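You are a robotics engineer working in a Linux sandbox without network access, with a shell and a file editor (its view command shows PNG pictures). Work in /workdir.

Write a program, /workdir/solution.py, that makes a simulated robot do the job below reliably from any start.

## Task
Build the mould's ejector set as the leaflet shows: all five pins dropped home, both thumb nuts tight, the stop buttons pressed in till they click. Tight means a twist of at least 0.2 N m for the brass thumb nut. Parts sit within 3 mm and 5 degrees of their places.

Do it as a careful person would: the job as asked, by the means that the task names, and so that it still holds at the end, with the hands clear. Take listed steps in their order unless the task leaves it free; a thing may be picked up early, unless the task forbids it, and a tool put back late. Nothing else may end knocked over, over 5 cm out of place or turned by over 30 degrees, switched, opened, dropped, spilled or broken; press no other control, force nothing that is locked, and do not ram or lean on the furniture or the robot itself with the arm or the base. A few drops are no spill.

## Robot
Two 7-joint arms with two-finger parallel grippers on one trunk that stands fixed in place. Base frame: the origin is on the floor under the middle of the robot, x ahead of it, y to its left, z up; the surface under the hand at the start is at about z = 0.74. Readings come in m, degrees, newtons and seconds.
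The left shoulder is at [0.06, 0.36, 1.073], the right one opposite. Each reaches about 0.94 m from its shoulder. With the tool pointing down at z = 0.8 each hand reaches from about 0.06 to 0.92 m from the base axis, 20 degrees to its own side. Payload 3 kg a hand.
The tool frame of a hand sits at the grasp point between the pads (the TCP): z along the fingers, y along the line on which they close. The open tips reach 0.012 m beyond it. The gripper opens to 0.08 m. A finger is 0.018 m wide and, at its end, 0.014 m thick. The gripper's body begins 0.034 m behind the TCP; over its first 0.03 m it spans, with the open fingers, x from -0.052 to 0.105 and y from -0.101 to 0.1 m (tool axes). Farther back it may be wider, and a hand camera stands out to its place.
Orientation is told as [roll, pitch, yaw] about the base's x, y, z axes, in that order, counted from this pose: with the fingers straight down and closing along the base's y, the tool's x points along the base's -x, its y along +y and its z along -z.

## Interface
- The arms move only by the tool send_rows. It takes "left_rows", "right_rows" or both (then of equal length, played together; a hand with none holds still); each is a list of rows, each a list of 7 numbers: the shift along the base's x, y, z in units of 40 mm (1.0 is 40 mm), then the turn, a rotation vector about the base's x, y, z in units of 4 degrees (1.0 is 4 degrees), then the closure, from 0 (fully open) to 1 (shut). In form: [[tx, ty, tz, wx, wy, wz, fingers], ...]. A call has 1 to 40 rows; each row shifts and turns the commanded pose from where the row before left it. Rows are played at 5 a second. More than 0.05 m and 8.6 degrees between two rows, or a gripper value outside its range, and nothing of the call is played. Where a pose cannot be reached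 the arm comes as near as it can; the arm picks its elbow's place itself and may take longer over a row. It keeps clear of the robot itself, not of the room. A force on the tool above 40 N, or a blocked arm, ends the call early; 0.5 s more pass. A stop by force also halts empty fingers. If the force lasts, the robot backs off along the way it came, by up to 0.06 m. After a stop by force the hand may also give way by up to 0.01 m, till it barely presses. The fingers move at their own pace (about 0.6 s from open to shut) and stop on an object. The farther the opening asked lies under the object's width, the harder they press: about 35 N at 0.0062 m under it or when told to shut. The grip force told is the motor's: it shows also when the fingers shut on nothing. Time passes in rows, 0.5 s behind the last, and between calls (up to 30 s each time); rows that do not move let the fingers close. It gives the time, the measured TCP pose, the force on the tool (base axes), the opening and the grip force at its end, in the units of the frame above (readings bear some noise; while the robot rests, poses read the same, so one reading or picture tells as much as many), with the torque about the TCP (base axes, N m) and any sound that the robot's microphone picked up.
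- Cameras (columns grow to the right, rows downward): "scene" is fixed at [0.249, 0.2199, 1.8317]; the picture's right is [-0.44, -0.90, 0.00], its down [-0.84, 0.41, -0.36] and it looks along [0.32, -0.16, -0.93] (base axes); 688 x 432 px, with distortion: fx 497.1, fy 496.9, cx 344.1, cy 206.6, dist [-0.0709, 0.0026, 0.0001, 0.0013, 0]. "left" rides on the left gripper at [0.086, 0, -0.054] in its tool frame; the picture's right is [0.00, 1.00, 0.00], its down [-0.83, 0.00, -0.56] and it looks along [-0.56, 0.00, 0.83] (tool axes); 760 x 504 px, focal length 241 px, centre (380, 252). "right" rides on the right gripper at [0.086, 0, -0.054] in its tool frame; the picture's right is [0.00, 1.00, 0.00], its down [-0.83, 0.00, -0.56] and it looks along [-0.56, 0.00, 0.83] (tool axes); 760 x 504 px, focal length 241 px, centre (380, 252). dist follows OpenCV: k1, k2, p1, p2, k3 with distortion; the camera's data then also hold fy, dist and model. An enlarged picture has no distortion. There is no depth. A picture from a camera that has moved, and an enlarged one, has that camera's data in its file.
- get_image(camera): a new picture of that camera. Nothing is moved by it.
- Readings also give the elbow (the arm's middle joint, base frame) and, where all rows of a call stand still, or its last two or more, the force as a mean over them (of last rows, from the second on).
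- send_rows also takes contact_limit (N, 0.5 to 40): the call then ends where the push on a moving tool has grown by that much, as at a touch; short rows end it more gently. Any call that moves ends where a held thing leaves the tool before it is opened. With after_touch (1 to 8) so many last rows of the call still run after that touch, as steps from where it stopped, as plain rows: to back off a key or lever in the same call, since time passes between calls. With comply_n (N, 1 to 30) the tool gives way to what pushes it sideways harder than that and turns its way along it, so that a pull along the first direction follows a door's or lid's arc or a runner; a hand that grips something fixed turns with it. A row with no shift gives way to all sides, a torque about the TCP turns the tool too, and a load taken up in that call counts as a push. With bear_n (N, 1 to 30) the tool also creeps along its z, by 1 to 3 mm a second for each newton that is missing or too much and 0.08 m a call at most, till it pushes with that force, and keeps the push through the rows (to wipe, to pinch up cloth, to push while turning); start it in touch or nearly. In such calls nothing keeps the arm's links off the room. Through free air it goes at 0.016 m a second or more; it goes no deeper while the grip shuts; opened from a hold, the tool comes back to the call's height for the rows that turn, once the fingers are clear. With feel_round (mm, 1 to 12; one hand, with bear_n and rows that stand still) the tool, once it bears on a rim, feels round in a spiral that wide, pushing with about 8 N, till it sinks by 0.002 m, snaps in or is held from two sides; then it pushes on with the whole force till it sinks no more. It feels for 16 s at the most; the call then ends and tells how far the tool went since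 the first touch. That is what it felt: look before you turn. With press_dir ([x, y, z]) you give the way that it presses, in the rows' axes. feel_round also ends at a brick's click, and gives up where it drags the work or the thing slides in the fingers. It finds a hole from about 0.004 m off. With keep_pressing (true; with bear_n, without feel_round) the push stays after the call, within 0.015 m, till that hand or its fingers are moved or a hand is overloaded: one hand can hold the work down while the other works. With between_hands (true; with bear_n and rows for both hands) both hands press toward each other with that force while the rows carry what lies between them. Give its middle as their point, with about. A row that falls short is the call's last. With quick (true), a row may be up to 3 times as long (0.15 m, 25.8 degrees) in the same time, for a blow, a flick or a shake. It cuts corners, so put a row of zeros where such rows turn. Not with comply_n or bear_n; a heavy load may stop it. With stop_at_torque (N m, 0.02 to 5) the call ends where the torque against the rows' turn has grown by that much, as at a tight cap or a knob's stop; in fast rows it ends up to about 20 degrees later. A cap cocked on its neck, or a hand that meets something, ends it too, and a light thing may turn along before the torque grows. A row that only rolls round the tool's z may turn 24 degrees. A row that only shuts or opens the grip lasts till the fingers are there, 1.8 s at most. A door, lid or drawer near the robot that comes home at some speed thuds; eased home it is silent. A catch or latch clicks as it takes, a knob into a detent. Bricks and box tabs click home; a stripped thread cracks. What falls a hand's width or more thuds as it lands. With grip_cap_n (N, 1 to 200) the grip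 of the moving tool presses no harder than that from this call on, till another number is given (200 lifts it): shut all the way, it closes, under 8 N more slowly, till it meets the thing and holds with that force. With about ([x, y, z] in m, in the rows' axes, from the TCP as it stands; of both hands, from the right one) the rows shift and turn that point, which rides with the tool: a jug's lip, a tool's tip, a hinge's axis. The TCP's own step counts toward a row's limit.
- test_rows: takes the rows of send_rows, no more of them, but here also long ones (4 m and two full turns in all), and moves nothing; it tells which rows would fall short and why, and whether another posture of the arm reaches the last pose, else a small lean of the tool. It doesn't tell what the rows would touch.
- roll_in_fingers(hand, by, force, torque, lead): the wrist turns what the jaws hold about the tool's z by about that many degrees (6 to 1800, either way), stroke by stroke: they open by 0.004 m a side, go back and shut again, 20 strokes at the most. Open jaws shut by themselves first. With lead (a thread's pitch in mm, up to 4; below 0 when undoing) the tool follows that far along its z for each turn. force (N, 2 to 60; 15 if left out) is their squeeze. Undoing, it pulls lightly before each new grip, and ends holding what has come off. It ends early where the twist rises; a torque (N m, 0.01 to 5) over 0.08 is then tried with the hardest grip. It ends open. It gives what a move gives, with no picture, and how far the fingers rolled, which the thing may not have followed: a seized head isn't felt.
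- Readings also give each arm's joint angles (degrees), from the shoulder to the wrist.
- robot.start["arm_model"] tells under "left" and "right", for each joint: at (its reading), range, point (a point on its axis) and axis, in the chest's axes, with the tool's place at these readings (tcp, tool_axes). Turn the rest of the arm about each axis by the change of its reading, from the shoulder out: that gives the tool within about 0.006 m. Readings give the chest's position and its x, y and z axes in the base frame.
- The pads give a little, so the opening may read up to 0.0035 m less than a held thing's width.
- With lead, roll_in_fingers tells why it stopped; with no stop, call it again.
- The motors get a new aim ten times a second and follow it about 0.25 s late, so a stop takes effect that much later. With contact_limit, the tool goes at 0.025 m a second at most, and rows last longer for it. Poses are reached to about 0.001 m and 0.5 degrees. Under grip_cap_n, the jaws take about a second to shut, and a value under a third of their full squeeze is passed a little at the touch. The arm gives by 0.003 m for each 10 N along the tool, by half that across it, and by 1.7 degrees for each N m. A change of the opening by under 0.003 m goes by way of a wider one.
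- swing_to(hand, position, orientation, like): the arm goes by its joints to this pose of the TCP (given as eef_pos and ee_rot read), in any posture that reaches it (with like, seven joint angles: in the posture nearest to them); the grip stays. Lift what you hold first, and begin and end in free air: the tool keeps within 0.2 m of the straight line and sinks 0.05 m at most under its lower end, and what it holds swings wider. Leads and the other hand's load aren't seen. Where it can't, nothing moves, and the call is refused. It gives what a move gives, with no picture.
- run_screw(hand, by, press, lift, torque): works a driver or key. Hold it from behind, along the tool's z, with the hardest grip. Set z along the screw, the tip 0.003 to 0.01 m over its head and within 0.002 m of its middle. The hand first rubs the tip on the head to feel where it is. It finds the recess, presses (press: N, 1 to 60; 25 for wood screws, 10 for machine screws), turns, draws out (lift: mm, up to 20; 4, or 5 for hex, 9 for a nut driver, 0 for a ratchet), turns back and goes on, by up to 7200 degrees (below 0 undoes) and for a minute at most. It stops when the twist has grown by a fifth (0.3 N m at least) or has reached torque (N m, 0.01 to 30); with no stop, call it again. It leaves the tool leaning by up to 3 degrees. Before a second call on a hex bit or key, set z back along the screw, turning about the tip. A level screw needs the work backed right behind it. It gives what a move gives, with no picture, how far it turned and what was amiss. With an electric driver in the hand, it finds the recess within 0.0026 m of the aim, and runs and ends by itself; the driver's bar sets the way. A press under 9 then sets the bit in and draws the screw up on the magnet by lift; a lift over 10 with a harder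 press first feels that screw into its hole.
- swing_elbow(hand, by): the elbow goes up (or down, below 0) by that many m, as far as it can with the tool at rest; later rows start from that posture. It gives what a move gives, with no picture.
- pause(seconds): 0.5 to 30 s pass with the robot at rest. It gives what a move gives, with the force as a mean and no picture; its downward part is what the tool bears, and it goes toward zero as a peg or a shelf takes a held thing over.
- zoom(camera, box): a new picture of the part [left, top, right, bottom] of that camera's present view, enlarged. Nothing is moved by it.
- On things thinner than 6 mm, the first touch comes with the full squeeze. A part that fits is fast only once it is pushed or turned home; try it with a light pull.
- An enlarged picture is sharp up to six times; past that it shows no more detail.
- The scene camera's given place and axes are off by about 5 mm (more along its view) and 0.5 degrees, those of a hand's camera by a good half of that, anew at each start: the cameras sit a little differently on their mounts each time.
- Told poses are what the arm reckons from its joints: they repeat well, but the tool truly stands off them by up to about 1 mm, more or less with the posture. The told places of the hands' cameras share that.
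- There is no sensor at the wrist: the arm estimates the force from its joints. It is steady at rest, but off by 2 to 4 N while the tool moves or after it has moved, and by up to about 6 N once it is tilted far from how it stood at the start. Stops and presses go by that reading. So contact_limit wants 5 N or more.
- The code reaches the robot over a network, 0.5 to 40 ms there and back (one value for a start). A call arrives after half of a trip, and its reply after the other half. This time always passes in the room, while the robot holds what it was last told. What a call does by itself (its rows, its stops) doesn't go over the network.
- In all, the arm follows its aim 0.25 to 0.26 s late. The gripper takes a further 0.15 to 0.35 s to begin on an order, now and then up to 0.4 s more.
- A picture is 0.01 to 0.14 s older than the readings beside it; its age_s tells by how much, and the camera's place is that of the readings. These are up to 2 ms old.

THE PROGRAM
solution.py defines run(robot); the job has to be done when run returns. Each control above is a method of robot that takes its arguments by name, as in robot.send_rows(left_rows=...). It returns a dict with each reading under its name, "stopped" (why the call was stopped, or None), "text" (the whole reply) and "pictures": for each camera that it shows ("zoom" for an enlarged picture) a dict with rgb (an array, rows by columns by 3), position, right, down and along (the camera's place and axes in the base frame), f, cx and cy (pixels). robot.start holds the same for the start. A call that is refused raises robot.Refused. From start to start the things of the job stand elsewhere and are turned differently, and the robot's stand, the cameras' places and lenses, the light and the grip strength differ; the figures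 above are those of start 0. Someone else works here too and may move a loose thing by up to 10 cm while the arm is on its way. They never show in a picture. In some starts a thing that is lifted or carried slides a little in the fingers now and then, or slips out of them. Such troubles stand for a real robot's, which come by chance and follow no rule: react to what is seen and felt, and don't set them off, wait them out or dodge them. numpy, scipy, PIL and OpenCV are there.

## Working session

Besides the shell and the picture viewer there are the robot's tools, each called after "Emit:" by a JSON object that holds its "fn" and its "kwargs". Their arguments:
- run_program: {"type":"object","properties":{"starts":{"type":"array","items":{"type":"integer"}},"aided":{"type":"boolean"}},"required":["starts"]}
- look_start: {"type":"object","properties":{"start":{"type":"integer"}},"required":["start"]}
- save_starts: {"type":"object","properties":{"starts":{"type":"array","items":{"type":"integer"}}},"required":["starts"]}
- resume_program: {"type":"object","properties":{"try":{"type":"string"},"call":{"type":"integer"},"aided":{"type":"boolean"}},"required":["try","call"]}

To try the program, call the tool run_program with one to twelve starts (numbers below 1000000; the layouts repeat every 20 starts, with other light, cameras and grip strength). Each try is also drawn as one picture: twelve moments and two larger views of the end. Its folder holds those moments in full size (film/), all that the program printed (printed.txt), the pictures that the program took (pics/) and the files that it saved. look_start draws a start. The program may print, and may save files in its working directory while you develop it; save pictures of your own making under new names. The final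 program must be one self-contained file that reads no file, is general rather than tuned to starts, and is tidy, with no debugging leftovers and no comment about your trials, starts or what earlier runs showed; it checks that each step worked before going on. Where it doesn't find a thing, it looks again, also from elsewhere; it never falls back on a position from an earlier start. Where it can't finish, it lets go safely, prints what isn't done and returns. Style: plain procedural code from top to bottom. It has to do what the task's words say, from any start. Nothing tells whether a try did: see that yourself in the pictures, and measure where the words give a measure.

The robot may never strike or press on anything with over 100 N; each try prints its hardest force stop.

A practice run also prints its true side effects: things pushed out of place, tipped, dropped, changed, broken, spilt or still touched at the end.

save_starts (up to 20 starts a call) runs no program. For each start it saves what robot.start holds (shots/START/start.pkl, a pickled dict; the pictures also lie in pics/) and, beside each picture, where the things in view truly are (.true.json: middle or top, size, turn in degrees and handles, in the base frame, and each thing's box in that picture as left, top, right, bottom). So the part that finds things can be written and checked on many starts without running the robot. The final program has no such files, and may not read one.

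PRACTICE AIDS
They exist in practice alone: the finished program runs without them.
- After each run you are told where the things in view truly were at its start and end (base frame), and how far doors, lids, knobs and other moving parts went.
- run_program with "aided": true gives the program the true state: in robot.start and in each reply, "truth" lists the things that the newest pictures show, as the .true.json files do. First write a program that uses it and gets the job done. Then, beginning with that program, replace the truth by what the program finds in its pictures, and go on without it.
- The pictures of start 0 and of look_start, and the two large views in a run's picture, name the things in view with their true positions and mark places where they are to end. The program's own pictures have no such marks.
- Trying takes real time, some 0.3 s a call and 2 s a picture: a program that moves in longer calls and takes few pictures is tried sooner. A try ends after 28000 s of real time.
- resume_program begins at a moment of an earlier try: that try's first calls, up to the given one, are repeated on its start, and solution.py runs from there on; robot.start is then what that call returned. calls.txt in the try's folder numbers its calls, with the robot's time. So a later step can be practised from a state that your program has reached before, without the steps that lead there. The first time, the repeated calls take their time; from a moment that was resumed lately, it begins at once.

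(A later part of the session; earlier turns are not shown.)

```bash
cd /workdir; cat src/c_see.py
```

```text
# ---------------------------------------------------------------- pictures

def camera_view(picture, tool, correction):
    """A picture's lens with its camera's true place and axes (rows: right, down, along)."""
    axes = CAMERA_AXES @ tool[:3, :3].T
    return {"f": picture["f"], "centre": np.array([picture["cx"], picture["cy"]]),
            "at": apply(tool, CAMERA_AT) + correction[:3] @ axes,
            "axes": Rotation.from_rotvec(correction[3:], degrees=True).as_matrix().T @ axes}


def project(view, points):
    local = (np.asarray(points, float) - view["at"]) @ view["axes"].T
    return view["centre"] + view["f"] * local[..., :2] / np.maximum(local[..., 2:], 1.0)


def toward(view, pixel, z):
    """The point at height z that a pixel shows."""
    ray = np.r_[pixel - view["centre"], view["f"]] @ view["axes"]
    return view["at"] + ray * (z - view["at"][2]) / min(ray[2], -1e-3)


def sample(image, pixels):
    pixels = np.clip(pixels - 0.5, -9, 9999).astype(np.float32)
    return cv2.remap(image, pixels[..., 0], pixels[..., 1], cv2.INTER_LINEAR)


def cover(mask, view, points):
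    """Blanks out of a mask what a convex body hides."""
    hull = cv2.convexHull(np.clip(project(view, points), -5000, 5000).astype(np.int32))
    cv2.fillConvexPoly(mask, hull, 0)


def develop(hand, picture, tool, opening):
    """Makes a view of a picture: colours with the table as grey, and a mask of what the hand leaves free."""
    view = camera_view(picture, tool, world["correction"][hand])
    rgb = np.asarray(picture["rgb"], np.float32)
    if hand not in world["balance"]:
        grey = np.median(rgb[100:300, 150:610].reshape(-1, 3), axis=0)
        world["balance"][hand] = grey.mean() / grey
    free = np.ones(rgb.shape[:2], np.float32)
    for low, high in hand_boxes(opening)[:6] + [((-40, -110, -60), (20, 110, -33))]:
        cover(free, view, apply(tool, corners(low, high)))
    view.update(rgb=rgb * world["balance"][hand], free=cv2.erode(free, np.ones((7, 7))),
                raw=picture, tool=tool, hand=hand)
    return view


def look(hand, points=None, past_load=True):
    """A new view from a hand's camera, enlarged to show these points if any are given."""
    tool = tool_now(hand)
    if points is None:
        picture = world["robot"].get_image(camera=hand)["pictures"][hand]
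    else:
        whole = camera_view(LENS, tool, world["correction"][hand])
        pixels = np.clip(project(whole, points), 0, (760, 480))
        half = np.array([380, 252]) * np.clip((np.ptp(pixels, axis=0) / (760, 504)).max() + 0.03, 1 / 6, 0.99)
        middle = np.clip((pixels.min(0) + pixels.max(0)) / 2, half, (760, 504) - half)
        box = [int(round(v)) for v in (*(middle - half), *(middle + half))]
        picture = world["robot"].zoom(camera=hand, box=box)["pictures"]["zoom"]
    view = develop(hand, picture, tool, opening_now(hand))
    if world["held"] and past_load:
        cover(view["free"], view, around(world["held"]["kind"], tool @ world["held"]["grip"], 1))
    return view


def unhidden(eye, points, blocks):
    """Which of the points no column hides from an eye."""
    points = np.reshape(points, (-1, 3))
    paths = points + (eye - points) * np.linspace(0.01, 0.7, 40)[:, None, None]
    return np.all([beyond(paths, block).min(0) > 0 for block in blocks], axis=0)


def leaflet_corners(pose):
    return apply(pose, [(x, y, z) for x in (-214, 214) for y, z in ((-100, 0), (100, 0), (0, 268))])


def overhead(view, z, step):
    """The view as seen from straight above on the plane at height z: colours, mask, and x, y of each pixel."""
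    height, width = view["free"].shape
    seen = np.array([toward(view, (u, v), z)[:2] for u in (0, width) for v in (0, height)])
    drop = view["at"][2] - z
    low = np.maximum.reduce([seen.min(0), view["at"][:2] - 1.1 * drop, TABLE_LOW])
    high = np.minimum.reduce([seen.max(0), view["at"][:2] + 1.1 * drop, TABLE_HIGH])
    high = np.maximum(high, low + 20 * step)
    grid = np.stack(np.meshgrid(np.arange(low[0], high[0], step), np.arange(low[1], high[1], step), [z]), -1)[:, :, 0]
    free = view["free"].copy()
    for leaflet in world["things"]["leaflet"]:
        cover(free, view, leaflet_corners(leaflet))
    pixels = project(view, grid)
    return sample(view["rgb"], pixels), sample(free, pixels) > 0.99, grid[..., :2]


def in_sight(view, points):
    pixels = project(view, np.reshape(points, (1, -1, 3)))
    return sample(view["free"], pixels)[0] > 0.99


def coloured(rgb, kind):
    """Mask of the pixels that have the colour of this kind of thing."""
    hue, saturation, value = cv2.split(cv2.cvtColor(cv2.GaussianBlur(rgb, (0, 0), 0.8), cv2.COLOR_RGB2HSV))
    if kind in ("core", "rail", "pin", "button"):
        return (saturation < 0.25) | (value * saturation < 25)
    middle, spread, least = {"red": (2, 15, 0.5), "green": (142, 30, 0.35), "spring": (228, 22, 0.45),
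                             "rack": (35, 14, 0.36), "nut": (44, 17, 0.48), "sprue": (40, 20, 0.4)}[kind]
    return (abs(wrap(hue - middle)) < spread) & (saturation > least) & (value * saturation > 12)


# ---------------------------------------------------------------- finding things roughly

def blobs(view, kind, z, step=1.0):
    """Patches of a kind's colour on the plane at height z: (middle, length, width, yaw, area, whole in view)."""
    rgb, free, grid = overhead(view, z, step)
    mask = (coloured(rgb, kind) & free).astype(np.uint8)
    mask = cv2.morphologyEx(mask, cv2.MORPH_CLOSE, np.ones((3, 3), np.uint8))
    inner = cv2.erode(free.astype(np.uint8), np.ones((5, 5), np.uint8), borderValue=0)
    found = []
    for outline in cv2.findContours(mask, cv2.RETR_EXTERNAL, cv2.CHAIN_APPROX_NONE)[0]:
        area = cv2.contourArea(outline) * step ** 2
        if area > 100:
            middle, (a, b), angle = cv2.minAreaRect(outline)
            whole = inner[outline[:, 0, 1], outline[:, 0, 0]].all()
            found.append((grid[0, 0] + step * np.array(middle), step * max(a, b), step * min(a, b),
                          angle if a >= b else angle + 90, area, whole))
    return found


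def find_slabs(view, kind, base=TABLE):
    """Plates and the pin block, by their colour and size."""
    length, width, height = SIZE[kind]
    slack = 45 if kind == "rack" else 20
    return [frame(*middle, base, yaw) for middle, long, wide, yaw, area, whole in blobs(view, kind, base + height - 6)
            if whole and -8 < long - length < slack and -8 < wide - width < slack and area > 0.75 * length * width]


def find_springs(view):
    return [frame(*middle, TABLE) for middle, long, wide, _, area, whole in blobs(view, "spring", TABLE + 15)
            if whole and 15 < wide < 28 and long < 60 and area > 200]


def find_nuts(view):
    """Brass discs of a nut's size with little of that colour round them."""
    rgb, free, grid = overhead(view, TABLE + 12, 1.0)
    brass = coloured(rgb, "nut").astype(np.float32)
    radius = np.hypot(*np.mgrid[-21:22, -21:22])
    ring, outside = (radius > 5) & (radius < 11.5), (radius > 17) & (radius < 21)
    score = cv2.filter2D(brass, -1, ring / ring.sum() - 1.5 * outside / outside.sum())
    score = cv2.GaussianBlur(score, (0, 0), 1.5) * cv2.erode(free.astype(np.uint8), np.ones((27, 27), np.uint8), borderValue=0)
    return [frame(*grid[i, j], TABLE) for i, j in peaks(score, 0.6, 21)]


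def peaks(score, least, apart):
    tops = np.argwhere((score >= cv2.dilate(score, np.ones((apart, apart), np.uint8))) & (score > least))
    kept = []
    for top in tops:
        if all(distance(top, other) > apart / 2 for other in kept):
            kept.append(top)
    return kept


def dark_spots(view, z):
    """Holes of about 10 mm in bare steel at height z."""
    rgb, free, grid = overhead(view, z, 1.0)
    grey = cv2.GaussianBlur(rgb.mean(2), (0, 0), 1.3)
    plain = cv2.GaussianBlur(rgb.min(2) / (rgb.max(2) + 1), (0, 0), 1.3) > 0.7
    steel = grey * plain * free
    rim = np.min([np.roll(steel, (round(7 * np.cos(a)), round(7 * np.sin(a))), (0, 1))
                  for a in np.arange(8) * np.pi / 4], axis=0)
    score = cv2.GaussianBlur(np.maximum((rim - grey) / (rim + 10), 0) * free, (0, 0), 1.0)
    return np.array([grid[i, j] for i, j in peaks(score, 0.17, 11)]).reshape(-1, 2)


def find_core(view):
    """The bare core plate, by the pattern of its five holes."""
    spots = dark_spots(view, CORE_TOP)
    pattern = [(x, y, 0) for x, y in PIN_HOLES + [(0, 0)]]
    best, least = [], 7.0
    for a, b in itertools.permutations(spots, 2):
        if abs(distance(a, b) - 87) < 4:
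            for skew in (-23, 23):
                pose = frame(*(a + b) / 2, TABLE, np.degrees(np.arctan2(*(a - b)[::-1])) + skew)
                misses = np.linalg.norm(apply(pose, pattern)[:, None, :2] - spots, axis=2).min(1)
                if np.sort(misses)[:4].sum() < least:
                    best, least = [pose], np.sort(misses)[:4].sum()
    return best


def find_rails(view):
    """Standing rails: two holes with an even steel strip between them that stands out from its sides."""
    found = []
    grey = view["rgb"].mean(2)
    for a, b in itertools.combinations(dark_spots(view, TABLE + 62), 2):
        if abs(distance(a, b) - 110) < 4:
            pose = frame(*(a + b) / 2, TABLE, np.degrees(np.arctan2(*(a - b)[::-1])))
            lines = [[(x, y, 62) for x in range(-44, 45, 4)] for y in (-14, -4, 4, 14)]
            shade = np.log(sample(grey, project(view, apply(pose, lines))) + 5)
            steps = np.median(abs(shade[[1, 2]] - shade[[0, 3]]), axis=1)
            if abs(np.diff(shade[1:3])).max() < 0.16 and steps.max() > 0.25:
                found.append(pose)
    return found


def find_leaflet(views):
    """The leaflet's pose, from where its white face borders on darker ground."""
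    along = [(x, -96.5, 0) for x in range(-200, 201, 25)]
    slope = np.array([0, 0.342, 0.940])
    sides = [[np.array([s * 210, -96.5, 0]) + k * slope for k in range(15, 280, 30)] for s in (-1, 1)]
    border = np.array(along + sides[0] + sides[1])
    inward = np.array([slope] * len(along) + [(1, 0, 0)] * len(sides[0]) + [(-1, 0, 0)] * len(sides[1]))
    shades = [np.log(cv2.GaussianBlur(view["rgb"].min(2), (0, 0), 1.0) + 10) for view in views]
    best = np.array([950.0, 0.0, -90.0])
    for span, step, gap in (((300, 420, 44), (12, 30, 4), 14), ((16, 40, 5), (3, 5, 1), 6)):
        axes = [np.arange(b - s, b + s + 0.1, d) for b, s, d in zip(best, span, step)]
        places = np.stack(np.meshgrid(axes[0], axes[1], [TABLE]), -1).reshape(-1, 1, 3)
        top = -np.inf
        for yaw in axes[2]:
            score = 0
            for view, shade in zip(views, shades):
                inner, outer = (project(view, places + apply(frame(0, 0, 0, yaw), border + s * gap * inward)) for s in (1, -1))
                seen = sample(view["free"], inner) * sample(view["free"], outer) > 0.99
                score = score + (np.clip(sample(shade, inner) - sample(shade, outer), -0.6, 0.6) * seen).sum(1)
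            if score.max() > top:
                top, best = score.max(), np.array([*places[score.argmax(), 0, :2], yaw])
    return frame(best[0], best[1], TABLE, best[2]), top


def find(view, kind):
    """The poses of the things of a kind that stand loose in this view."""
    if kind in ("red", "green", "rack"):
        found = find_slabs(view, kind)
    else:
        found = {"core": find_core, "rail": find_rails, "spring": find_springs, "nut": find_nuts}[kind](view)
    if kind in ("core", "rack"):
        return found
    fixed = obstacles(but=movables() + [("leaflet", pose) for pose in loose("leaflet")])
    top = [(share * SIZE[kind][0], 0, SIZE[kind][2]) for share in (-0.367, 0, 0.367)]
    return [pose for pose in found if unhidden(view["at"], apply(pose, top), fixed).all()]


def turned_like(pose, other):
    """The same pose or its twin, half a turn round, whichever is nearer to another."""
    return pose if abs(wrap(heading(pose) - heading(other))) < 90 else pose @ frame(0, 0, 0, 180)


def buttons_in_front(view, rack):
    """The pin block's pose, turned so that the black buttons are where its frame has them."""
    twins = [rack, rack @ frame(0, 0, 0, 180)]
    spots = [(x + dx, y + dy, 49) for x, y in RACK_SLOTS["button"] for dx in range(-12, 13, 3) for dy in range(-12, 13, 3)]
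    dark = [np.sort(sample(view["rgb"][..., 0].copy(), project(view, [apply(twin, spots)]))[0])[:30].mean() for twin in twins]
    return twins[int(np.argmin(dark))]


def notice(view, kinds=FREE_STANDING):
    """Brings what is known of the loose things up to date with a view."""
    for kind in kinds:
        known, found = world["things"][kind], find(view, kind)
        if kind == "core" and known:
            continue
        if kind == "rack":
            fits = [fit(view, kind, pose, (18, 18, 0, 4, 0, 0)) for pose in found]
            found = [pose for pose, share in fits if share > (0.6 if known and same_place(kind, pose, known[0]) else 0.25)]
            found = [turned_like(pose, known[0]) if known else buttons_in_front(view, pose) for pose in found]
        found = [new for new in found if all(upright(old) for old in known if same_place(kind, old, new))]
        others = [old for old in known if not any(same_place(kind, old, new) for new in found)]
        others.sort(key=lambda old: in_sight(view, around(kind, old, 5)).all())
        world["things"][kind] = (found + others)[:wanted(kind)]


# ---------------------------------------------------------------- measuring things closely

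def edges(kind, pose, eye):
    """Points on a thing's edges as seen from eye, and the edges' directions there, in its own frame."""
    found, eye = [], apply(inverse(pose), eye)
    facing = np.degrees(np.arctan2(eye[1], eye[0]))

    def line(a, b, count):
        a, b = np.array(a, float), np.array(b, float)
        found.extend((a + (b - a) * (k + 0.5) / count, (b - a) / np.linalg.norm(b - a)) for k in range(count))

    def rim(x, y, z, radius, count, span=360.0):
        for angle in np.radians(facing + span * ((np.arange(count) + 0.5) / count - 0.5)):
            found.append(((x + radius * np.cos(angle), y + radius * np.sin(angle), z), (-np.sin(angle), np.cos(angle), 0)))

    def flanks(radius, z0, z1, count):
        for side in (-1, 1):
            angle = np.radians(facing) + side * np.arccos(min(radius / max(np.hypot(eye[0], eye[1]), 1e-6), 1))
            line((radius * np.cos(angle), radius * np.sin(angle), z0), (radius * np.cos(angle), radius * np.sin(angle), z1), count)

    length, _, height = SIZE[kind]
    up, lying = pose[2, :3], abs(pose[2, 2]) < 0.7
    if kind in HEADED:
        for radius, z0, z1 in HEADED[kind]:
            for z in (z0, z1):
                rim(0, 0, z, radius - 0.7 * (radius > 12 and (eye[2] > z) == (z == z1)), int(8 + 3 * radius))
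            flanks(radius, z0, z1, int((z1 - z0) * 0.6 * np.hypot(eye[0], eye[1]) / np.linalg.norm(eye)))
        if kind == "nut":
            rim(0, 0, height * (eye[2] > 0), 3.5, 18)
< truncated lines 297-365 >
... ways, free = points[shown], ways[shown], view["free"]
    local = apply(inverse(about) @ pose, points)
    way = project(view, apply(pose, points + 0.1 * ways)) - project(view, apply(pose, points))
    normals = way[:, ::-1] * (1, -1) / (np.linalg.norm(way, axis=1, keepdims=True) + 1e-9)
    per_mm = view["f"] / np.maximum((apply(pose, points) - view["at"]) @ view["axes"][2], 20)

    def pixels_at(shifts):
        turns = Rotation.from_euler("xyz", shifts[:, :2:-1], degrees=True).as_matrix()
        return project(view, apply(about, local @ turns.transpose(0, 2, 1) + shifts[:, None, :3]))

    lever = np.r_[1, 1, 1, [np.radians(np.linalg.norm(local, axis=1).max())] * 3]
    shift, reach = np.zeros(6), np.where(spans * lever > 1.5, spans, 0)
    while (reach * lever).max() > 1.0:
        step = max((reach * lever).max() / 8, 0.5)
        axes = [s + np.linspace(-r, r, 2 * int(np.ceil(r * k / step)) + 1) for s, r, k in zip(shift, reach, lever)]
        shifts = np.stack(np.meshgrid(*axes), -1).reshape(-1, 6)
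        gradients, scores = slopes(view["rgb"], max(0.45 * step * np.median(per_mm), 0.8)), []
        for some in np.array_split(shifts, len(shifts) // 1000 + 1):
            pixels = pixels_at(some)
            strength = steepness(gradients, pixels, normals) / (sample(gradients[2], pixels) + 1e-6)
            scores.append(np.where(sample(free, pixels) > 0.99, strength / (strength + 0.2), 0.25).mean(1))
        shift = shifts[np.concatenate(scores).argmax()]
        reach = np.minimum(reach, 1.5 * step / lever) * (step > 0.6)

    gradients, movable, share = slopes(view["rgb"], 0.9), spans > 0, 0.0
    grain = np.median(np.linalg.norm(gradients[0], axis=2) / gradients[2])
    for reach in (1.2, 0.7, 0.5):
        pixels = pixels_at(shift[None])[0]
        offsets = np.maximum(reach * per_mm, 2.0)[:, None] * np.linspace(-1, 1, 41)
        strength = steepness(gradients, pixels[:, None] + offsets[..., None] * normals[:, None], normals[:, None])
        strength /= sample(gradients[2], pixels[:, None]) + 1e-6
        best = strength.argmax(1)
        peak = strength.max(1)
        tops = np.maximum(strength - 0.8 * peak[:, None], 0) * (abs(np.arange(41) - best[:, None]) < 8) + 1e-12
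        targets = pixels + ((tops * offsets).sum(1) / tops.sum(1))[:, None] * normals
        visible = sample(free, pixels[None])[0] > 0.99
        met = visible & (best > 0) & (best < 40) & (peak > max(0.1, 3.5 * grain))
        if met.sum() < 12:
            return pose, 0.0

        def misses(values):
            shift[movable] = values
            return ((pixels_at(shift[None])[0] - targets) * normals).sum(1) / per_mm

        weights = met * peak / (peak + 0.15)
        solved = least_squares(lambda v: np.r_[weights * misses(v), 0.15 * v / spans[movable]], shift[movable],
                               loss="cauchy", f_scale=0.15)
        if (abs(solved.x) > 1.5 * spans[movable] + 1).any():
            return pose, 0.0
        close = met & (abs(misses(solved.x)) < np.maximum(0.45, 0.8 / per_mm))
        share = close.sum() / max(visible.sum(), 0.3 * len(shown))
    return about @ frame(*shift) @ inverse(about) @ pose, share


def likeness(view, kind, pose):
    """How clearly a picture shows the edges of a thing in this pose: their mean over a neutral mark, and their length."""
    points, ways = edges(kind, pose, view["at"])
    pixels = project(view, apply(pose, points))[None]
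    along = project(view, apply(pose, points + ways)) - pixels[0]
    length = np.linalg.norm(along, axis=1) + 1e-9
    gradients = slopes(view["rgb"], max(0.3 * view["f"] / np.linalg.norm(pose[:3, 3] - view["at"]), 0.5))
    across, lengthwise = (steepness(gradients, pixels, way / length[:, None])[0] for way in (along[:, ::-1] * (1, -1), along))
    clarity = np.maximum(across - lengthwise, 0) / (across + 0.05 * sample(gradients[2], pixels)[0] + 1e-9)
    shown = unhidden(view["at"], apply(pose, points), obstacles(but=[(kind, other) for other in loose(kind)]))
    return np.average((clarity - 0.35) * shown * in_sight(view, apply(pose, points)), weights=length), length.sum()


def patches(view, kind):
    """The convex outlines, in pixels, of the patches of a kind's colour."""
    mask = (coloured(view["rgb"], kind) * view["free"]).astype(np.uint8)
    mask = cv2.morphologyEx(mask, cv2.MORPH_OPEN, np.ones((3, 3), np.uint8))
    gap = 2 * int(view["f"] / 200) + 3
    mask = cv2.morphologyEx(mask, cv2.MORPH_CLOSE, np.ones((gap, gap), np.uint8))
    outlines = cv2.findContours(mask, cv2.RETR_EXTERNAL, cv2.CHAIN_APPROX_SIMPLE)[0]
    return [cv2.convexHull(outline)[:, 0] + 0.5 for outline in outlines if cv2.contourArea(outline) > 60]


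def fit_outline(view, kind, pose, outline, movable):
    """Moves a painted part's pose till it fills an outline; returns it and the mean misfit."""
    ways, body = compass(48), corners(*bounds(kind))
    if kind == "spring":
        body = np.array([(r * x, r * y, z) for r, z in ((8.5, 0), (10, 2), (10, 28), (8.5, 30)) for x, y in ways.T])
    about, shift = frame(*middle_of(kind, pose)), np.zeros(6)
    per_mm = view["f"] / max((about[:3, 3] - view["at"]) @ view["axes"][2], 20)
    inner = cv2.erode(view["free"], np.ones((9, 9)), borderValue=0)
    shown = sample(inner, outline[(outline @ ways).argmax(0)][None])[0] > 0.99
    outermost = apply(pose, body)[(project(view, apply(pose, body)) @ ways).argmax(0)]
    shown &= unhidden(view["at"], outermost, obstacles(but=[(kind, other) for other in loose(kind)]))
    if shown.sum() < 18:
        return pose, np.inf

    def moved(values):
        shift[movable] = values
        return about @ frame(*shift) @ inverse(about) @ pose

    def misses(values):
        reach = (project(view, apply(moved(values), body)) @ ways).max(0) - (outline @ ways).max(0)
        return np.r_[reach[shown] / per_mm, 0.01 * values]

    solved = least_squares(misses, np.zeros(len(movable)), loss="soft_l1", f_scale=0.4, max_nfev=30)
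    return moved(solved.x), abs(solved.fun[:shown.sum()]).mean()


def refine(view, kind, pose, reach):
    """A loose part's exact pose in a close view, or None if it is not within reach of where it was."""
    turns = kind not in ROUND or not upright(pose)
    level = abs(pose[2, :3]).max() > 0.999
    if kind == "spring" or (kind in PAINTED and not level):
        middle = project(view, middle_of(kind, pose))
        outlines = sorted(patches(view, kind), key=lambda outline: distance(outline.mean(0), middle))
        if not outlines:
            return None
        seen, misfit = fit_outline(view, kind, pose, outlines[0], [0, 1, 3][:2 + turns])
        return seen if misfit < 0.8 and distance(seen[:, 3], pose[:, 3]) < 2 * reach else None
    seen, share = fit(view, kind, pose, (reach, reach, 0, turns * 0.6 * reach, 0, 0))
    if kind in HEADED:
        return seen if likeness(view, kind, seen)[0] > 0.24 else None
    return seen if share > (0.6 if kind == "rail" else 0.45) else None


# ---------------------------------------------------------------- finding a part that has strayed

def grounds():
    """The heights of the flat tops on which a part could have landed."""
    tops = [pose[2, 3] + SIZE[kind][2] for kind, pose in bodies() if SIZE[kind][1] > 50 and kind != "leaflet" and upright(pose)]
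    return sorted({TABLE, *np.round(tops)})


def study(view, kind, outline, blocks):
    """The pose of the painted part that fills an outline: at rest on something flat, or else leaning."""
    middle, (a, b), angle = cv2.minAreaRect(outline.astype(np.float32))
    way = np.array([np.cos(np.radians(angle + 90 * (a < b))), np.sin(np.radians(angle + 90 * (a < b)))])
    options = [(None, np.inf)]
    for ground, (rest, (_, _, height)) in itertools.product(grounds(), RESTS[kind].items()):
        point, ahead = (toward(view, middle + k * way, ground + height) for k in (0, 1))
        if abs(ground_at(point, blocks) - ground) < 2:
            turns = kind not in ROUND or rest != "upright"
            pose = resting(kind, rest, *point[:2], ground, turns * np.degrees(np.arctan2(*(ahead - point)[1::-1])))
            options.append(fit_outline(view, kind, pose, outline, [0, 1, 3][:2 + turns]))
    pose, misfit = min(options, key=lambda option: option[1])
    if pose is not None and kind != "spring" and (misfit > 0.8 or refine(view, kind, pose, 3) is None):
        pose, misfit = fit_outline(view, kind, pose, outline, [0, 1, 2, 3, 4, 5])
    return pose if misfit < 1 and middle_of(kind, pose)[2] > TABLE else None


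def hunt(view, kind, rest, ground, step=1.2, sight=(0, 0, 1)):
    """The poses, best first, at which a view shows edges like those of a part in this rest on this ground.

    sight points from the part toward the camera.
    """
    sight, plane = np.divide(sight, sight[2]), min(2 * RESTS[kind][rest][2], 8 if kind in ROUND else np.inf)
    rgb, free, grid = overhead(view, ground + plane, step)
    across, down, level = slopes(rgb, 1.0)
    steep = np.array([np.linalg.norm(down * cos - across * sin, axis=2) / level for cos, sin in compass(24).T[:12].tolist()])
    steep = np.maximum(steep - np.roll(steep, 6, 0), 0)
    border = int(max(SIZE[kind]) * (1 + np.linalg.norm(sight[:2])) / step)
    steep = np.pad(steep / (steep + 0.15) * free, ((0, 0), (border, border), (border, border))).astype(np.float32)
    best, turn = np.zeros(free.shape, np.float32), np.zeros(free.shape)
    for yaw in range(0, 180, 2) if kind not in ROUND else range(0, 360, 6 if rest in ("lying", "leaning") else 360):
        pose = resting(kind, rest, 0, 0, -plane, yaw)
        points, ways = edges(kind, pose, 1e4 * sight)
        points, ways = (some - some[:, 2:] * sight for some in (apply(pose, points), ways @ pose[:3, :3].T))
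        places = np.round(points / step).astype(int) + border
        lines = np.round(np.degrees(np.arctan2(ways[:, 1], ways[:, 0])) / 15).astype(int) % 12
        weights = np.linalg.norm(ways, axis=1) / np.linalg.norm(ways, axis=1).sum()
        score = sum(weight * steep[k, y:y + free.shape[0], x:x + free.shape[1]]
                    for k, weight, (x, y, _) in zip(lines, weights.tolist(), places))
        turn[score > best] = yaw
        best = np.maximum(best, score)
    found = sorted(peaks(best, 0.3, 11), key=lambda top: -best[tuple(top)])
    return [resting(kind, rest, *grid[i, j], ground, turn[i, j]) for i, j in found[:6]]


def lumps(view, kind, ground):
    """Points over a ground that have edges all round them at a nut's or button's radius, as (score, point)."""
    rgb, free, grid = overhead(view, ground + 8, 1.0)
    across, down, level = slopes(rgb, 1.0)
    radius, sides = SIZE[kind][0] // 2, []
    for cos, sin in compass(16).T.tolist():
        outward = across * cos + down * sin
        steep = np.linalg.norm(np.maximum(outward, 0) if kind == "button" else outward, axis=2) / level * free
        steep = np.max([np.roll(steep, (-round(r * sin), -round(r * cos)), (0, 1))
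                        for r in range(radius * 7 // 8, radius + 4)], axis=0)
        sides.append(steep / (steep + 0.3))
    score = cv2.GaussianBlur(np.sort(sides, axis=0)[:8].mean(0), (0, 0), 1.0)
    return [(score[i, j], np.array([*grid[i, j], ground + 8])) for i, j in peaks(score, 0.4, 15)]


def identify(hand, kind, point):
    """The pose of the nut or button at one of those points, from an enlarged picture; None if there is none."""
    view, options = look(hand, point + corners([-22] * 3, [22] * 3)), []
    for rest in RESTS[kind].keys() - {"tipping"}:
        rough = hunt(view, kind, rest, point[2] - 8, 0.6, view["at"] - point)
        for pose in [pose for pose in rough if distance(middle_of(kind, pose), point) < 20][:2]:
            pose = fit(view, kind, pose, (1.5, 1.5, 0, 6 * (rest in ("lying", "leaning")), 0, 0))[0]
            options.append((*likeness(view, kind, pose), pose))
    clarity, _, pose = max(options, key=lambda option: option[0] * option[1], default=(0, 0, None))
    return pose if clarity > 0.24 and has_colour(view, kind, pose) else None


def has_colour(view, kind, pose):
    """Whether the top of a thing in this pose has the colour of its kind."""
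    rim = apply(pose, edges(kind, pose, middle_of(kind, pose) + (0, 0, 1e4))[0])
    return coloured(sample(view["rgb"], project(view, [0.7 * rim + 0.3 * rim.mean(0)])), kind).mean() > 0.55


def examine(view, kind):
    """The exact poses of the parts of a kind that lie loose in a close view, however and on whatever."""
    blocks = obstacles(but=[(kind, pose) for pose in loose(kind)])
    if kind in PAINTED:
        view = dict(view, free=view["free"].copy())
        for name, place in world["built"]:
            if name == kind:
                cover(view["free"], view, around(kind, seat(place)))
        options = [study(view, kind, outline, blocks) for outline in patches(view, kind)]
    else:
        rough = [in_slot(kind, slot) for slot in RACK_SLOTS.get(kind, []) if world["things"]["rack"]]
        for ground, rest in itertools.product(grounds(), RESTS[kind]) if kind == "rail" else []:
            rough += [pose for pose in hunt(view, kind, rest, ground) if (rest != "on_end" or ground == TABLE)
                      and abs(ground_at(middle_of(kind, pose), blocks) - ground) < 2]
        fits = [fit(view, kind, pose, (3, 3, 0, 0 if kind in ROUND else 2, 0, 0)) for pose in rough if has_colour(view, kind, pose)]
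        options = [pose for pose, share in sorted(fits, key=lambda option: -option[1]) if share > (0.5 if kind in ROUND else 0.8)]
    if kind in HEADED:
        spots = sorted((spot for ground in grounds() for spot in lumps(view, kind, ground)), key=lambda spot: -spot[0])
        spots = [point for _, point in spots if abs(ground_at(point, blocks) + 8 - point[2]) < 2
                 and unhidden(view["at"], point + (0, 0, 5), blocks).all() and has_colour(view, kind, about_middle(kind, *point))]
        options += [identify(view["hand"], kind, point) for point in spots[:3]]
    found = []
    for pose in options:
        if pose is None or (pose[:2, 3] < TABLE_LOW).any() or (pose[:2, 3] > TABLE_HIGH).any():
            continue
        if unhidden(view["at"], middle_of(kind, pose) + (0, 0, 5), blocks).all():
            found.append(pose)
            blocks = np.r_[blocks, columns(kind, frame(0, 0, 20) @ pose)]
    return found


def confirm(view, kind, pose, reach):
    """A loose part's exact pose. If it is not there as thought, notes what the view shows instead."""
    seen = refine(view, kind, pose, reach)
    forget(kind, pose)
    for found in examine(view, kind) if seen is None else [seen]:
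        remember(kind, found)
        twin = min(twins(kind, found), key=lambda twin: abs(twin - pose)[:3, :3].sum())
        if seen is None and abs(around(kind, twin) - around(kind, pose)).max() < 2 * reach:
            seen = twin
    if seen is None:
        world["lost_at"] = middle_of(kind, pose)
        raise Mishap("the %s is not where it was" % kind)
    return seen
```

```bash
cd /workdir; sed -n 295,367p src/c_see.py
```

```text
        if kind == "nut":
            rim(0, 0, height * (eye[2] > 0), 3.5, 18)
        points, ways = (np.array(some, float) for some in zip(*found))
        paths = points + (eye - points) / np.linalg.norm(eye) * np.arange(1, 30)[:, None, None]
        inside = [(np.hypot(paths[..., 0], paths[..., 1]) < radius - 0.1) & (abs(2 * paths[..., 2] - z0 - z1) < z1 - z0 - 0.2)
                  for radius, z0, z1 in HEADED[kind]]
        shown = ~np.any(inside, axis=(0, 1))
        return points[shown], ways[shown]
    if kind in ROUND:
        rim(0, 0, height, length / 2, 40)
    else:
        box = corners(*bounds(kind))
        face = box[np.sort(np.argsort(box @ (up * (abs(up) == abs(up).max())))[4:])][[0, 1, 3, 2, 0]]
        face -= 0.15 * (kind == "rail") * np.sign(face - face[:4].mean(0))
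        for a, b in zip(face, face[1:]):
            line(a, b, max(10, int(np.linalg.norm(b - a) / 5)))
    circles = {"core": [(x, y, 4.7) for x, y in PIN_HOLES] + [(0, 0, 5.7)],
               "red": [(x, y, 7.7) for x, y in PIN_HOLES] + [(0, 0, 8.7)] + [(x, y, 5.5) for x, y in POSTS],
               "green": [(x, y, 5.4) for x, y in POSTS] + [(x, y, 3.5) for x, y in STUDS] + [(x, y, 3.2) for x, y in BUTTON_HOLES],
               "rail": [(55, 0, 4.6), (-55, 0, 4.6)]}
    for x, y, radius in [] if lying else circles.get(kind, []):
        rim(x, y, height, radius, 24)
    for x, y in DOWELS if kind == "core" else []:
        rim(x, y, height + 14, 3.3, 16)
    if kind in PINS and np.hypot(eye[0], eye[1]) > 0.45 * (eye[2] - height):
        rim(0, 0, 82, length / 2, 16, 160)
        rim(0, 0, 0.5, length / 2 - 3.5, 12, 130)
        flanks(length / 2 - 3, 3, 70, 16)
    return np.array([point for point, _ in found], float), np.array([way for _, way in found], float)


def hole_pixel(view, point):
    """Where in the picture the middle of a dark hole near this point is, or None if it is not round and dark."""
    grey = view["rgb"].mean(2)
    offsets = np.stack(np.meshgrid(*[np.arange(-9, 9.1, 0.25)] * 2, [0]), -1)[:, :, 0]
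    radius = np.linalg.norm(offsets, axis=2)
    for _ in range(4):
        patch = sample(grey, project(view, point + offsets))
        dark, bright = np.median(patch[radius < 2.5]), np.median(patch[(radius > 7) & (radius < 9)])
        weight = np.clip((0.7 * bright + 0.3 * dark - patch) / (0.4 * (bright - dark) + 1e-6), 0, 1) * (radius < 7.5)
        if dark > 0.6 * bright or weight.sum() < 500:
            return None
        point = point + (weight[..., None] * offsets).sum((0, 1)) / weight.sum()
    return project(view, point) if weight[radius > 6.8].sum() < 10 else None


def slopes(rgb, blur):
    """A picture's gradients across and down for each colour, and the brightness to measure them by."""
    rgb = cv2.GaussianBlur(rgb, (0, 0), blur)
    level = (cv2.GaussianBlur(rgb.max(2), (0, 0), 2 * blur) + 25) / (1.25 * np.hypot(blur, 1.0))
    return cv2.Sobel(rgb, cv2.CV_32F, 1, 0, ksize=1), cv2.Sobel(rgb, cv2.CV_32F, 0, 1, ksize=1), level


def steepness(gradients, pixels, normals):
    step = sample(gradients[0], pixels) * normals[..., :1] + sample(gradients[1], pixels) * normals[..., 1:]
    return np.linalg.norm(step, axis=-1)


def fit(view, kind, pose, spans, about=None):
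    """Moves a thing's pose till its edges lie on the picture's; returns it and the share of edges met.

    spans says how far it may shift and turn (x, y, z, yaw, pitch, roll) in the frame `about`, a level
    one at its middle unless given. Edges behind the hand or another thing are left out.
    """
    about = frame(*middle_of(kind, pose)) if about is None else about
    spans = np.array(spans, float)
    points, ways = edges(kind, pose, view["at"])
    shown = unhidden(view["at"], apply(pose, points), obstacles(but=[(kind, pose)]))
    if shown.sum() < 12:
        return pose, 0.0
    points, ways, free = points[shown], ways[shown], view["free"]
    local = apply(inverse(about) @ pose, points)
    way = project(view, apply(pose, points + 0.1 * ways)) - project(view, apply(pose, points))
```

```bash
cd /workdir; sed -n 1,300p src/d_work.py
```

```text
# ---------------------------------------------------------------- getting to know the table

def survey():
    """Looks the table over from above with both hands, from further places while something is missing."""
    views = []
    stations = [("left", 520, 120), ("left", 560, 420), ("right", 440, -100), ("right", 560, -420),
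                ("right", 650, -200), ("right", 380, -380), ("left", 670, 380), ("left", 380, 300), ("left", 600, 100)]
    for number, (hand, x, y) in enumerate(stations):
        if number >= 4 and all(len(loose(kind)) >= wanted(kind) for kind in FREE_STANDING):
            break
        pose = np.array([0, 0, 0, 0, 20, 0], float)
        pose[:3] = (x, y, TABLE + (480 if number < 4 else 420)) - apply(tool_of(pose), CAMERA_AT)
        head_for(hand, pose)
        views.append(look(hand))
        if number == 3:
            world["things"]["leaflet"] = [find_leaflet(views)[0]]
        for kinds in (FREE_STANDING[:2], FREE_STANDING[2:]):
            for view in views if number == 3 else views[-1:] if number > 3 else []:
                notice(view, kinds)
    if not loose("core"):
        raise Trouble("the core plate is not to be seen")


def over(hand, point, z, yaw=None, turns=(0, 25, -25, 50, -50, 80, -80, 115, -115, 150, -150)):
    """A pose with the tool straight down over a point and the camera seeing it, as near to a yaw as there is room."""
    yaw = pose_now(hand)[3] if yaw is None else yaw
    inward = np.array([60, 360 * SIDE[hand]]) - point[:2]
    blocks, best, least = obstacles(), None, np.inf
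    for back, turn in itertools.product((0, 25, -25, 50, -50, 90, -90), turns):
        tool = tool_of([*(point[:2] + back * inward / np.linalg.norm(inward)), z, yaw + turn, 0, 0])
        cost = abs(turn) / 10 + abs(back) / 4
        if cost < least:
            cost += pose_cost(hand, tool, hand_points(80), blocks) + 20 * (not unhidden(apply(tool, CAMERA_AT), point, blocks).all())
        if cost < least:
            best, least = pose_of(hand, tool), cost
    return best


def look_down(hand, point, z, yaw=None, half=170):
    """A view from over a point of all within some distance of it, or None if the hand cannot get there."""
    spot = over(hand, point, z, yaw)
    if spot is None or not head_for(hand, spot):
        return None
    return look(hand, apply(frame(*point[:2], TABLE + 30, spot[3]), corners((-0.85 * half, -1.1 * half, 0), (0.75 * half, 1.1 * half, 0))))


def hand_for(point):
    """The hand at work, unless the point is well on the other one's side."""
    return world["busy"] if SIDE[world["busy"]] * point[1] > -120 else HANDS[int(point[1] < 0)]


def calibrate(hand):
    """Works out how a hand's camera truly sits, from the core plate's holes seen from several sides."""
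    holes = np.array([(x, y, CORE_TOP - TABLE) for x, y in PIN_HOLES + [(0, 0)]], float)
    sightings, used = [], 0
    for turn, rise, ahead, aside in ((0, 200, 0, 90), (-85, 100, 50, -60), (10, 95, -20, -70), (95, 150, 30, 70),
                                     (40, 150, 0, 0), (-50, 170, 20, 50), (80, 120, 0, -50)):
        core = world["things"]["core"][0]
        yaw = middle_yaw(hand, core[:3, 3]) + turn * SIDE[hand]
        pose = over(hand, apply(frame(*core[:2, 3], CORE_TOP + 60, yaw), (ahead, aside, 0)), CORE_TOP + rise, yaw, (0, 15, -15, 30, -30))
        if used >= 4 or pose is None or not head_for(hand, pose):
            continue
        view = look(hand, around("core", core, -25))
        found = find_core(view) or find_core(look(hand))
        if not found:
            continue
        if distance(found[0][:, 3], core[:, 3]) > 20:
            sightings, used = [], 0
        core = world["things"]["core"][0] = turned_like(found[0], core)
        seen = [(view, hole, hole_pixel(view, apply(core, hole))) for hole in holes]
        seen = [sighting for sighting in seen if sighting[2] is not None]
        sightings += seen
        used += len(seen) >= 4
    if used < 3:
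        raise Trouble("the %s camera could not see the core plate's holes" % hand)

    def misses(values):
        found = [0.015 * values[:3], 0.2 * values[3:6]]
        for view, hole, pixel in sightings:
            point = apply(frame(values[6], values[7], TABLE, values[8]), hole)
            seen = project(camera_view(view["raw"], view["tool"], values[:6]), point)
            found.append((seen - pixel) * np.linalg.norm(point - view["at"]) / view["f"])
        return np.concatenate(found)

    solved = least_squares(misses, np.r_[np.zeros(6), core[:2, 3], heading(core)], loss="soft_l1", f_scale=0.2)
    world["correction"][hand] = solved.x[:6]
    world["things"]["core"] = [frame(*solved.x[6:8], TABLE, solved.x[8])]
    return solved


def search(kind):
    """Looks for a missing part: round where it was last known, then all over the table."""
    last, known = world["lost_at"], len(loose(kind))
    grid = sorted(itertools.product((330, 540, 750), range(-540, 541, 180)), key=lambda place: distance(place, last))
    for number, (x, y) in enumerate([last[:2], last[:2], *grid]):
        hand = hand_for((x, y))
        world["closure"][hand] = 0.0
        view = look_down(hand, np.array([x, y, CORE_TOP + 70]), TABLE + 280, middle_yaw(hand, (x, y)) + (-70, 70)[number % 2], 230)
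        if view:
            notice(view)
            for pose in examine(view, kind) if kind in HANDLING else []:
                remember(kind, pose)
        if len(loose(kind)) > known:
            return


# ---------------------------------------------------------------- planning how to take a part

def tip_depth(pitch):
    """How far the fingertips reach under the grasp point."""
    return 12 * np.cos(np.radians(pitch)) + 9 * abs(np.sin(np.radians(pitch)))


def grasps(kind, rest):
    """Ways to hold a part in one of its rests: its handling, the tool's pose in its frame, and a cost."""
    handling, found = HANDLING[kind], []
    if rest == "upright":
        pitches = (0,) if kind in PINS else (0, 12, -12, 24, -24) + (36, 48) * (kind in ROUND)
        shifts = {"green": (0, 8, -8, 16, -16), "rail": (0, 10, -10)}.get(kind, (0,))
        for pitch, shift in itertools.product(pitches, shifts):
            tool = tool_of([shift, 0, handling["height"] - 12 + tip_depth(pitch), 90 * (kind == "red"), pitch, 0])
            cost = {"nut": 0.4, "button": 4}.get(kind, 0) * abs(pitch) + 0.6 * abs(shift)
            found.append(dict(handling, tool=tool, cost=cost, least=handling["width"] - 4))
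        return found
    flat = inverse(resting(kind, rest, 0, 0, 0, 0))
    for along, height, yaw, pitch, width, drop in FALLEN.get((kind, rest), []):
        tool = flat @ tool_of([along, 0, height + tip_depth(pitch), yaw, pitch, 0])
        found.append(dict(handling, tool=tool, cost=0, width=width, least=width - 4, wide=width + 18, loose=width + 12,
                          drop=drop, slack=min(handling["slack"], (handling["entry"] - (drop or 0)) / 2)))
    return found


def rough_grasps(kind, rest):
    """Ways to get any hold at all of a round part that is hemmed in, so as to bring it into the open."""
    flat, width = inverse(resting(kind, rest, 0, 0, 0, 0)), np.hypot(*SIZE[kind][1:]) if rest != "upright" else SIZE[kind][0]
    height = 3.5 if rest != "upright" else HANDLING[kind]["height"] - 12
    return [dict(HANDLING[kind], tool=flat @ tool_of([*apply(frame(0, 0, 0, yaw), (shift + pitch / 7, 0, height + tip_depth(pitch))), yaw, pitch, 0]),
                 cost=2 * abs(shift) + abs(wrap(yaw, 90)) / 2, width=width, least=4, wide=width + 7, loose=width + 7, drop=None)
            for shift, yaw, pitch in itertools.product((0, -6, 6), range(0, 360, 15), range(-24, 57, 8))]


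def ranked(hand, poses, tool, opening, blocks):
    """Those poses of a part at which the hand can hold it by a grasp, cheapest first, as (cost, pose)."""
    yaw, options = pose_now(hand)[3], []
    for pose in poses:
        cost = pose_cost(hand, pose @ tool, hand_points(opening), blocks)
        if cost < np.inf:
            options.append((cost + abs(pose_of(hand, pose @ tool)[3] - yaw) / 40, pose))
    return sorted(options, key=lambda option: option[0])


def first_in_reach(hand, poses, tool, opening, blocks):
    """The cheapest of those poses that the robot, too, says it can reach."""
    for _, pose in ranked(hand, poses, tool, opening, blocks)[:8]:
        if in_reach(hand, pose @ tool):
            return pose
        world["failed"].append((hand, pose @ tool))
    raise Mishap("the %s hand cannot reach there" % hand)


def plan(kind, pose, holds, goals, seated, blocks):
    """The cheapest way to bring a part by one of some grasps to one of some goals; None if there is none."""
    best = {"cost": np.inf}
    for hand, grasp in itertools.product(HANDS, holds):
        cost = grasp["cost"] + 2 * (hand != world["busy"]) + max(-SIDE[hand] * pose[1, 3], 0) / 40
        if cost >= best["cost"] or (seated and grasp["drop"] is None):
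            continue
        taking = ranked(hand, twins(kind, pose) if len(holds) < 99 else [pose], grasp["tool"], grasp["wide"], blocks)
        if not taking or cost + taking[0][0] >= best["cost"]:
            continue
        giving = ranked(hand, [frame(0, 0, grasp["drop"] if seated else 0) @ goal for goal in goals], grasp["tool"], grasp["loose"], blocks)
        if giving and cost + taking[0][0] + giving[0][0] < best["cost"]:
            best = dict(grasp, cost=cost + taking[0][0] + giving[0][0], hand=hand, kind=kind, pose=pose,
                        yaw=pose_of(hand, taking[0][1] @ grasp["tool"])[3], goals=None if seated else goals)
    return best if best["cost"] < np.inf else None


def open_ground(kind, pose, blocks):
    """A few places on the table that have much room round them and are not far from a part."""
    grid = np.stack(np.meshgrid(np.arange(420, 751, 15), np.arange(-450, 451, 15), [TABLE + 1]), -1)[:, :, 0]
    room = np.min([beyond(grid, block) for block in blocks[1:]], axis=0) - SIZE[kind][0] / 2
    score = np.where(room > 10, np.minimum(room, 100) - np.linalg.norm(grid - pose[:3, 3], axis=2) / 12, -99)
    return [grid[i, j, :2] for i, j in sorted(peaks(score, -98, 13), key=lambda top: -score[tuple(top)])[:5 if kind in ROUND else 2]]


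def stands(kind, rest, pose, blocks):
    """Poses in the open for a part to be set down in; a round one that is to lie must be easy to take again."""
    places = list(itertools.product(open_ground(kind, pose, blocks), range(0, 360, 20)))
    after = "lying" if rest == "tipping" else rest
    if kind in ROUND and after in ("lying", "leaning"):
        again = grasps(kind, after)[0]
        places = [(point, yaw) for point, yaw in places
                  if all(any(ranked(hand, [resting(kind, after, *point, TABLE, yaw + off)], again["tool"], again["wide"], blocks)
                             for hand in HANDS) for off in (-15, 15))]
    found = [resting(kind, rest, *point, TABLE, yaw) for point, yaw in places]
    return found + [stand @ frame(0, 0, 0, 180) for stand in found if rest != "upright"]


def way_for(kind, pose, goal=None, but=()):
    """A plan to build a part in; failing that, to stand it up or out in the open; else None."""
    blocks, now = obstacles([(kind, pose), *but]), rest_of(kind, pose)
    way = None if goal is None else plan(kind, pose, grasps(kind, now), twins(kind, goal), True, blocks)
    for rest in ("upright", "on_end", "tipping", now) if kind not in PINS else ():
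        if way is None and rest in RESTS[kind] and (rest, now) != ("tipping", "upright"):
            way = plan(kind, pose, grasps(kind, now), stands(kind, rest, pose, blocks), False, blocks)
    if way is None and kind in ROUND and kind not in PINS:
        way = plan(kind, pose, rough_grasps(kind, now), stands(kind, now, pose, blocks), False, blocks)
    return way


def shut_in(rail, steps):
    """Whether a loose rail could no longer be taken once these steps are done."""
    blocks = obstacles(movables(), [(kind, seat(place)) for kind, place in steps])
    return not any(ranked(hand, twins("rail", rail), grasp["tool"], grasp["wide"], blocks)
                   for hand in HANDS for grasp in grasps("rail", rest_of("rail", rail)))


def way_to_make_room(kind, pose, goal):
    """A plan to move away a loose part that hems this one in."""
    for name, other in movables():
        if 15 < distance(other[:, 3], pose[:, 3]) < 250 and way_for(kind, pose, goal, but=[(name, other)]):
            way = way_for(name, other)
            if way:
                return way
    raise Trouble("there is no room to take the %s" % kind)


# ---------------------------------------------------------------- taking a part

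def inspect(kind, pose, way):
    """Looks down on a part and what stands round it; returns its exact pose."""
    point = np.r_[middle_of(kind, pose)[:2], summit(kind, pose)]
    hand = way["hand"] if way else hand_for(point)
    world["closure"][hand] = 1 - HANDLING[kind]["wide"] / 80
    view = look_down(hand, point, max(TABLE + 215, point[2] + 110), way["yaw"] if way else None)
    if view is None:
        world["failed"].append((hand, tool_now(hand)))
        forget(kind, pose)
        world["lost_at"] = point
        raise Mishap("the %s hand found no place to look at the %s from" % (hand, kind))
    slot = slot_under(kind, pose)
    notice(view)
    if slot:
        rack = refine(view, "rack", world["things"]["rack"][0], 6)
        if rack is not None:
            world["things"]["rack"] = [rack]
        pose = in_slot(kind, slot)
    return confirm(view, kind, pose, 8 if not slot else 4 if kind in PINS else 2)


def centred(grip, kind):
    """A part's pose in the tool's frame once the pads have pushed it to the middle and squared it."""
    across = grip[1, :3]
    across = across * ((1, 1, 0) if kind in ROUND and abs(across[2]) < 0.7 else abs(across) == abs(across).max())
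    square = np.eye(4)
    square[:3, :3] = Rotation.from_rotvec(np.cross(grip[:3, :3] @ across, (0, 1, 0))).as_matrix()
    middle = middle_of(kind, grip)
    return frame(middle[0], 0, middle[2]) @ square @ frame(*-middle) @ grip


def take(way):
    """Grips a part as planned and lifts it."""
    hand, kind, pose = way["hand"], way["kind"], way["pose"]
    blocks, top = obstacles(but=[(kind, pose)]), summit(kind, pose)
    pose = first_in_reach(hand, twins(kind, pose), way["tool"], way["wide"], blocks)
    world["closure"][hand] = 1 - way["wide"] / 80
    travel(hand, raised(pose_of(hand, pose @ way["tool"]), top + 30))
    view = look(hand, around(kind, pose, 10))
    if unhidden(view["at"], [*middle_of(kind, pose)[:2], top], blocks).all():
        pose = confirm(view, kind, way["pose"], 3) @ inverse(way["pose"]) @ pose
    target = pose_of(hand, pose @ way["tool"])
    glide(hand, raised(target, top + 18))
    settle(hand, raised(target, top + 18), within=0.6)
    touched = not glide(hand, target, step=5, contact_limit=8)
    if pose_now(hand)[2] < target[2] + 2.5:
        if touched:
            glide(hand, raised(pose_now(hand), pose_now(hand)[2] + 1))
        set_opening(hand, 0)
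    if not way["least"] < opening_now(hand) < way["width"] + 2:
        world["failed"].append((hand, tool_of(target)))
        set_opening(hand, way["wide"])
        glide(hand, raised(pose_now(hand), top + 40))
        raise Mishap("the fingers did not get hold of the %s" % kind)
    forget(kind, way["pose"])
    world["held"] = dict(way, pose=pose, grip=centred(inverse(tool_now(hand)) @ pose, kind))
    glide(hand, raised(pose_now(hand), pose_now(hand)[2] + (48 if kind in PINS else 25)), step=12)


def fetch(kind, goal):
    """Finds a part of this kind and takes it to be built in; says whether it holds it, or only had to move something."""
    if len(loose(kind)) < wanted(kind):
        search(kind)
    if not loose(kind):
        raise Trouble("no %s is to be seen" % kind)
    options = [(way_for(kind, pose, goal), pose) for pose in loose(kind)]
    options.sort(key=lambda option: np.inf if option[0] is None else option[0]["cost"])
    if kind == "rail":  # a rail in the set could shut the other one in
        options.sort(key=lambda option: (not shut_in(option[1], STEPS[:-2]), not shut_in(option[1], STEPS)))
    pose = inspect(kind, options[0][1], options[0][0])
    way = way_for(kind, pose, goal) or way_to_make_room(kind, pose, goal)
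```

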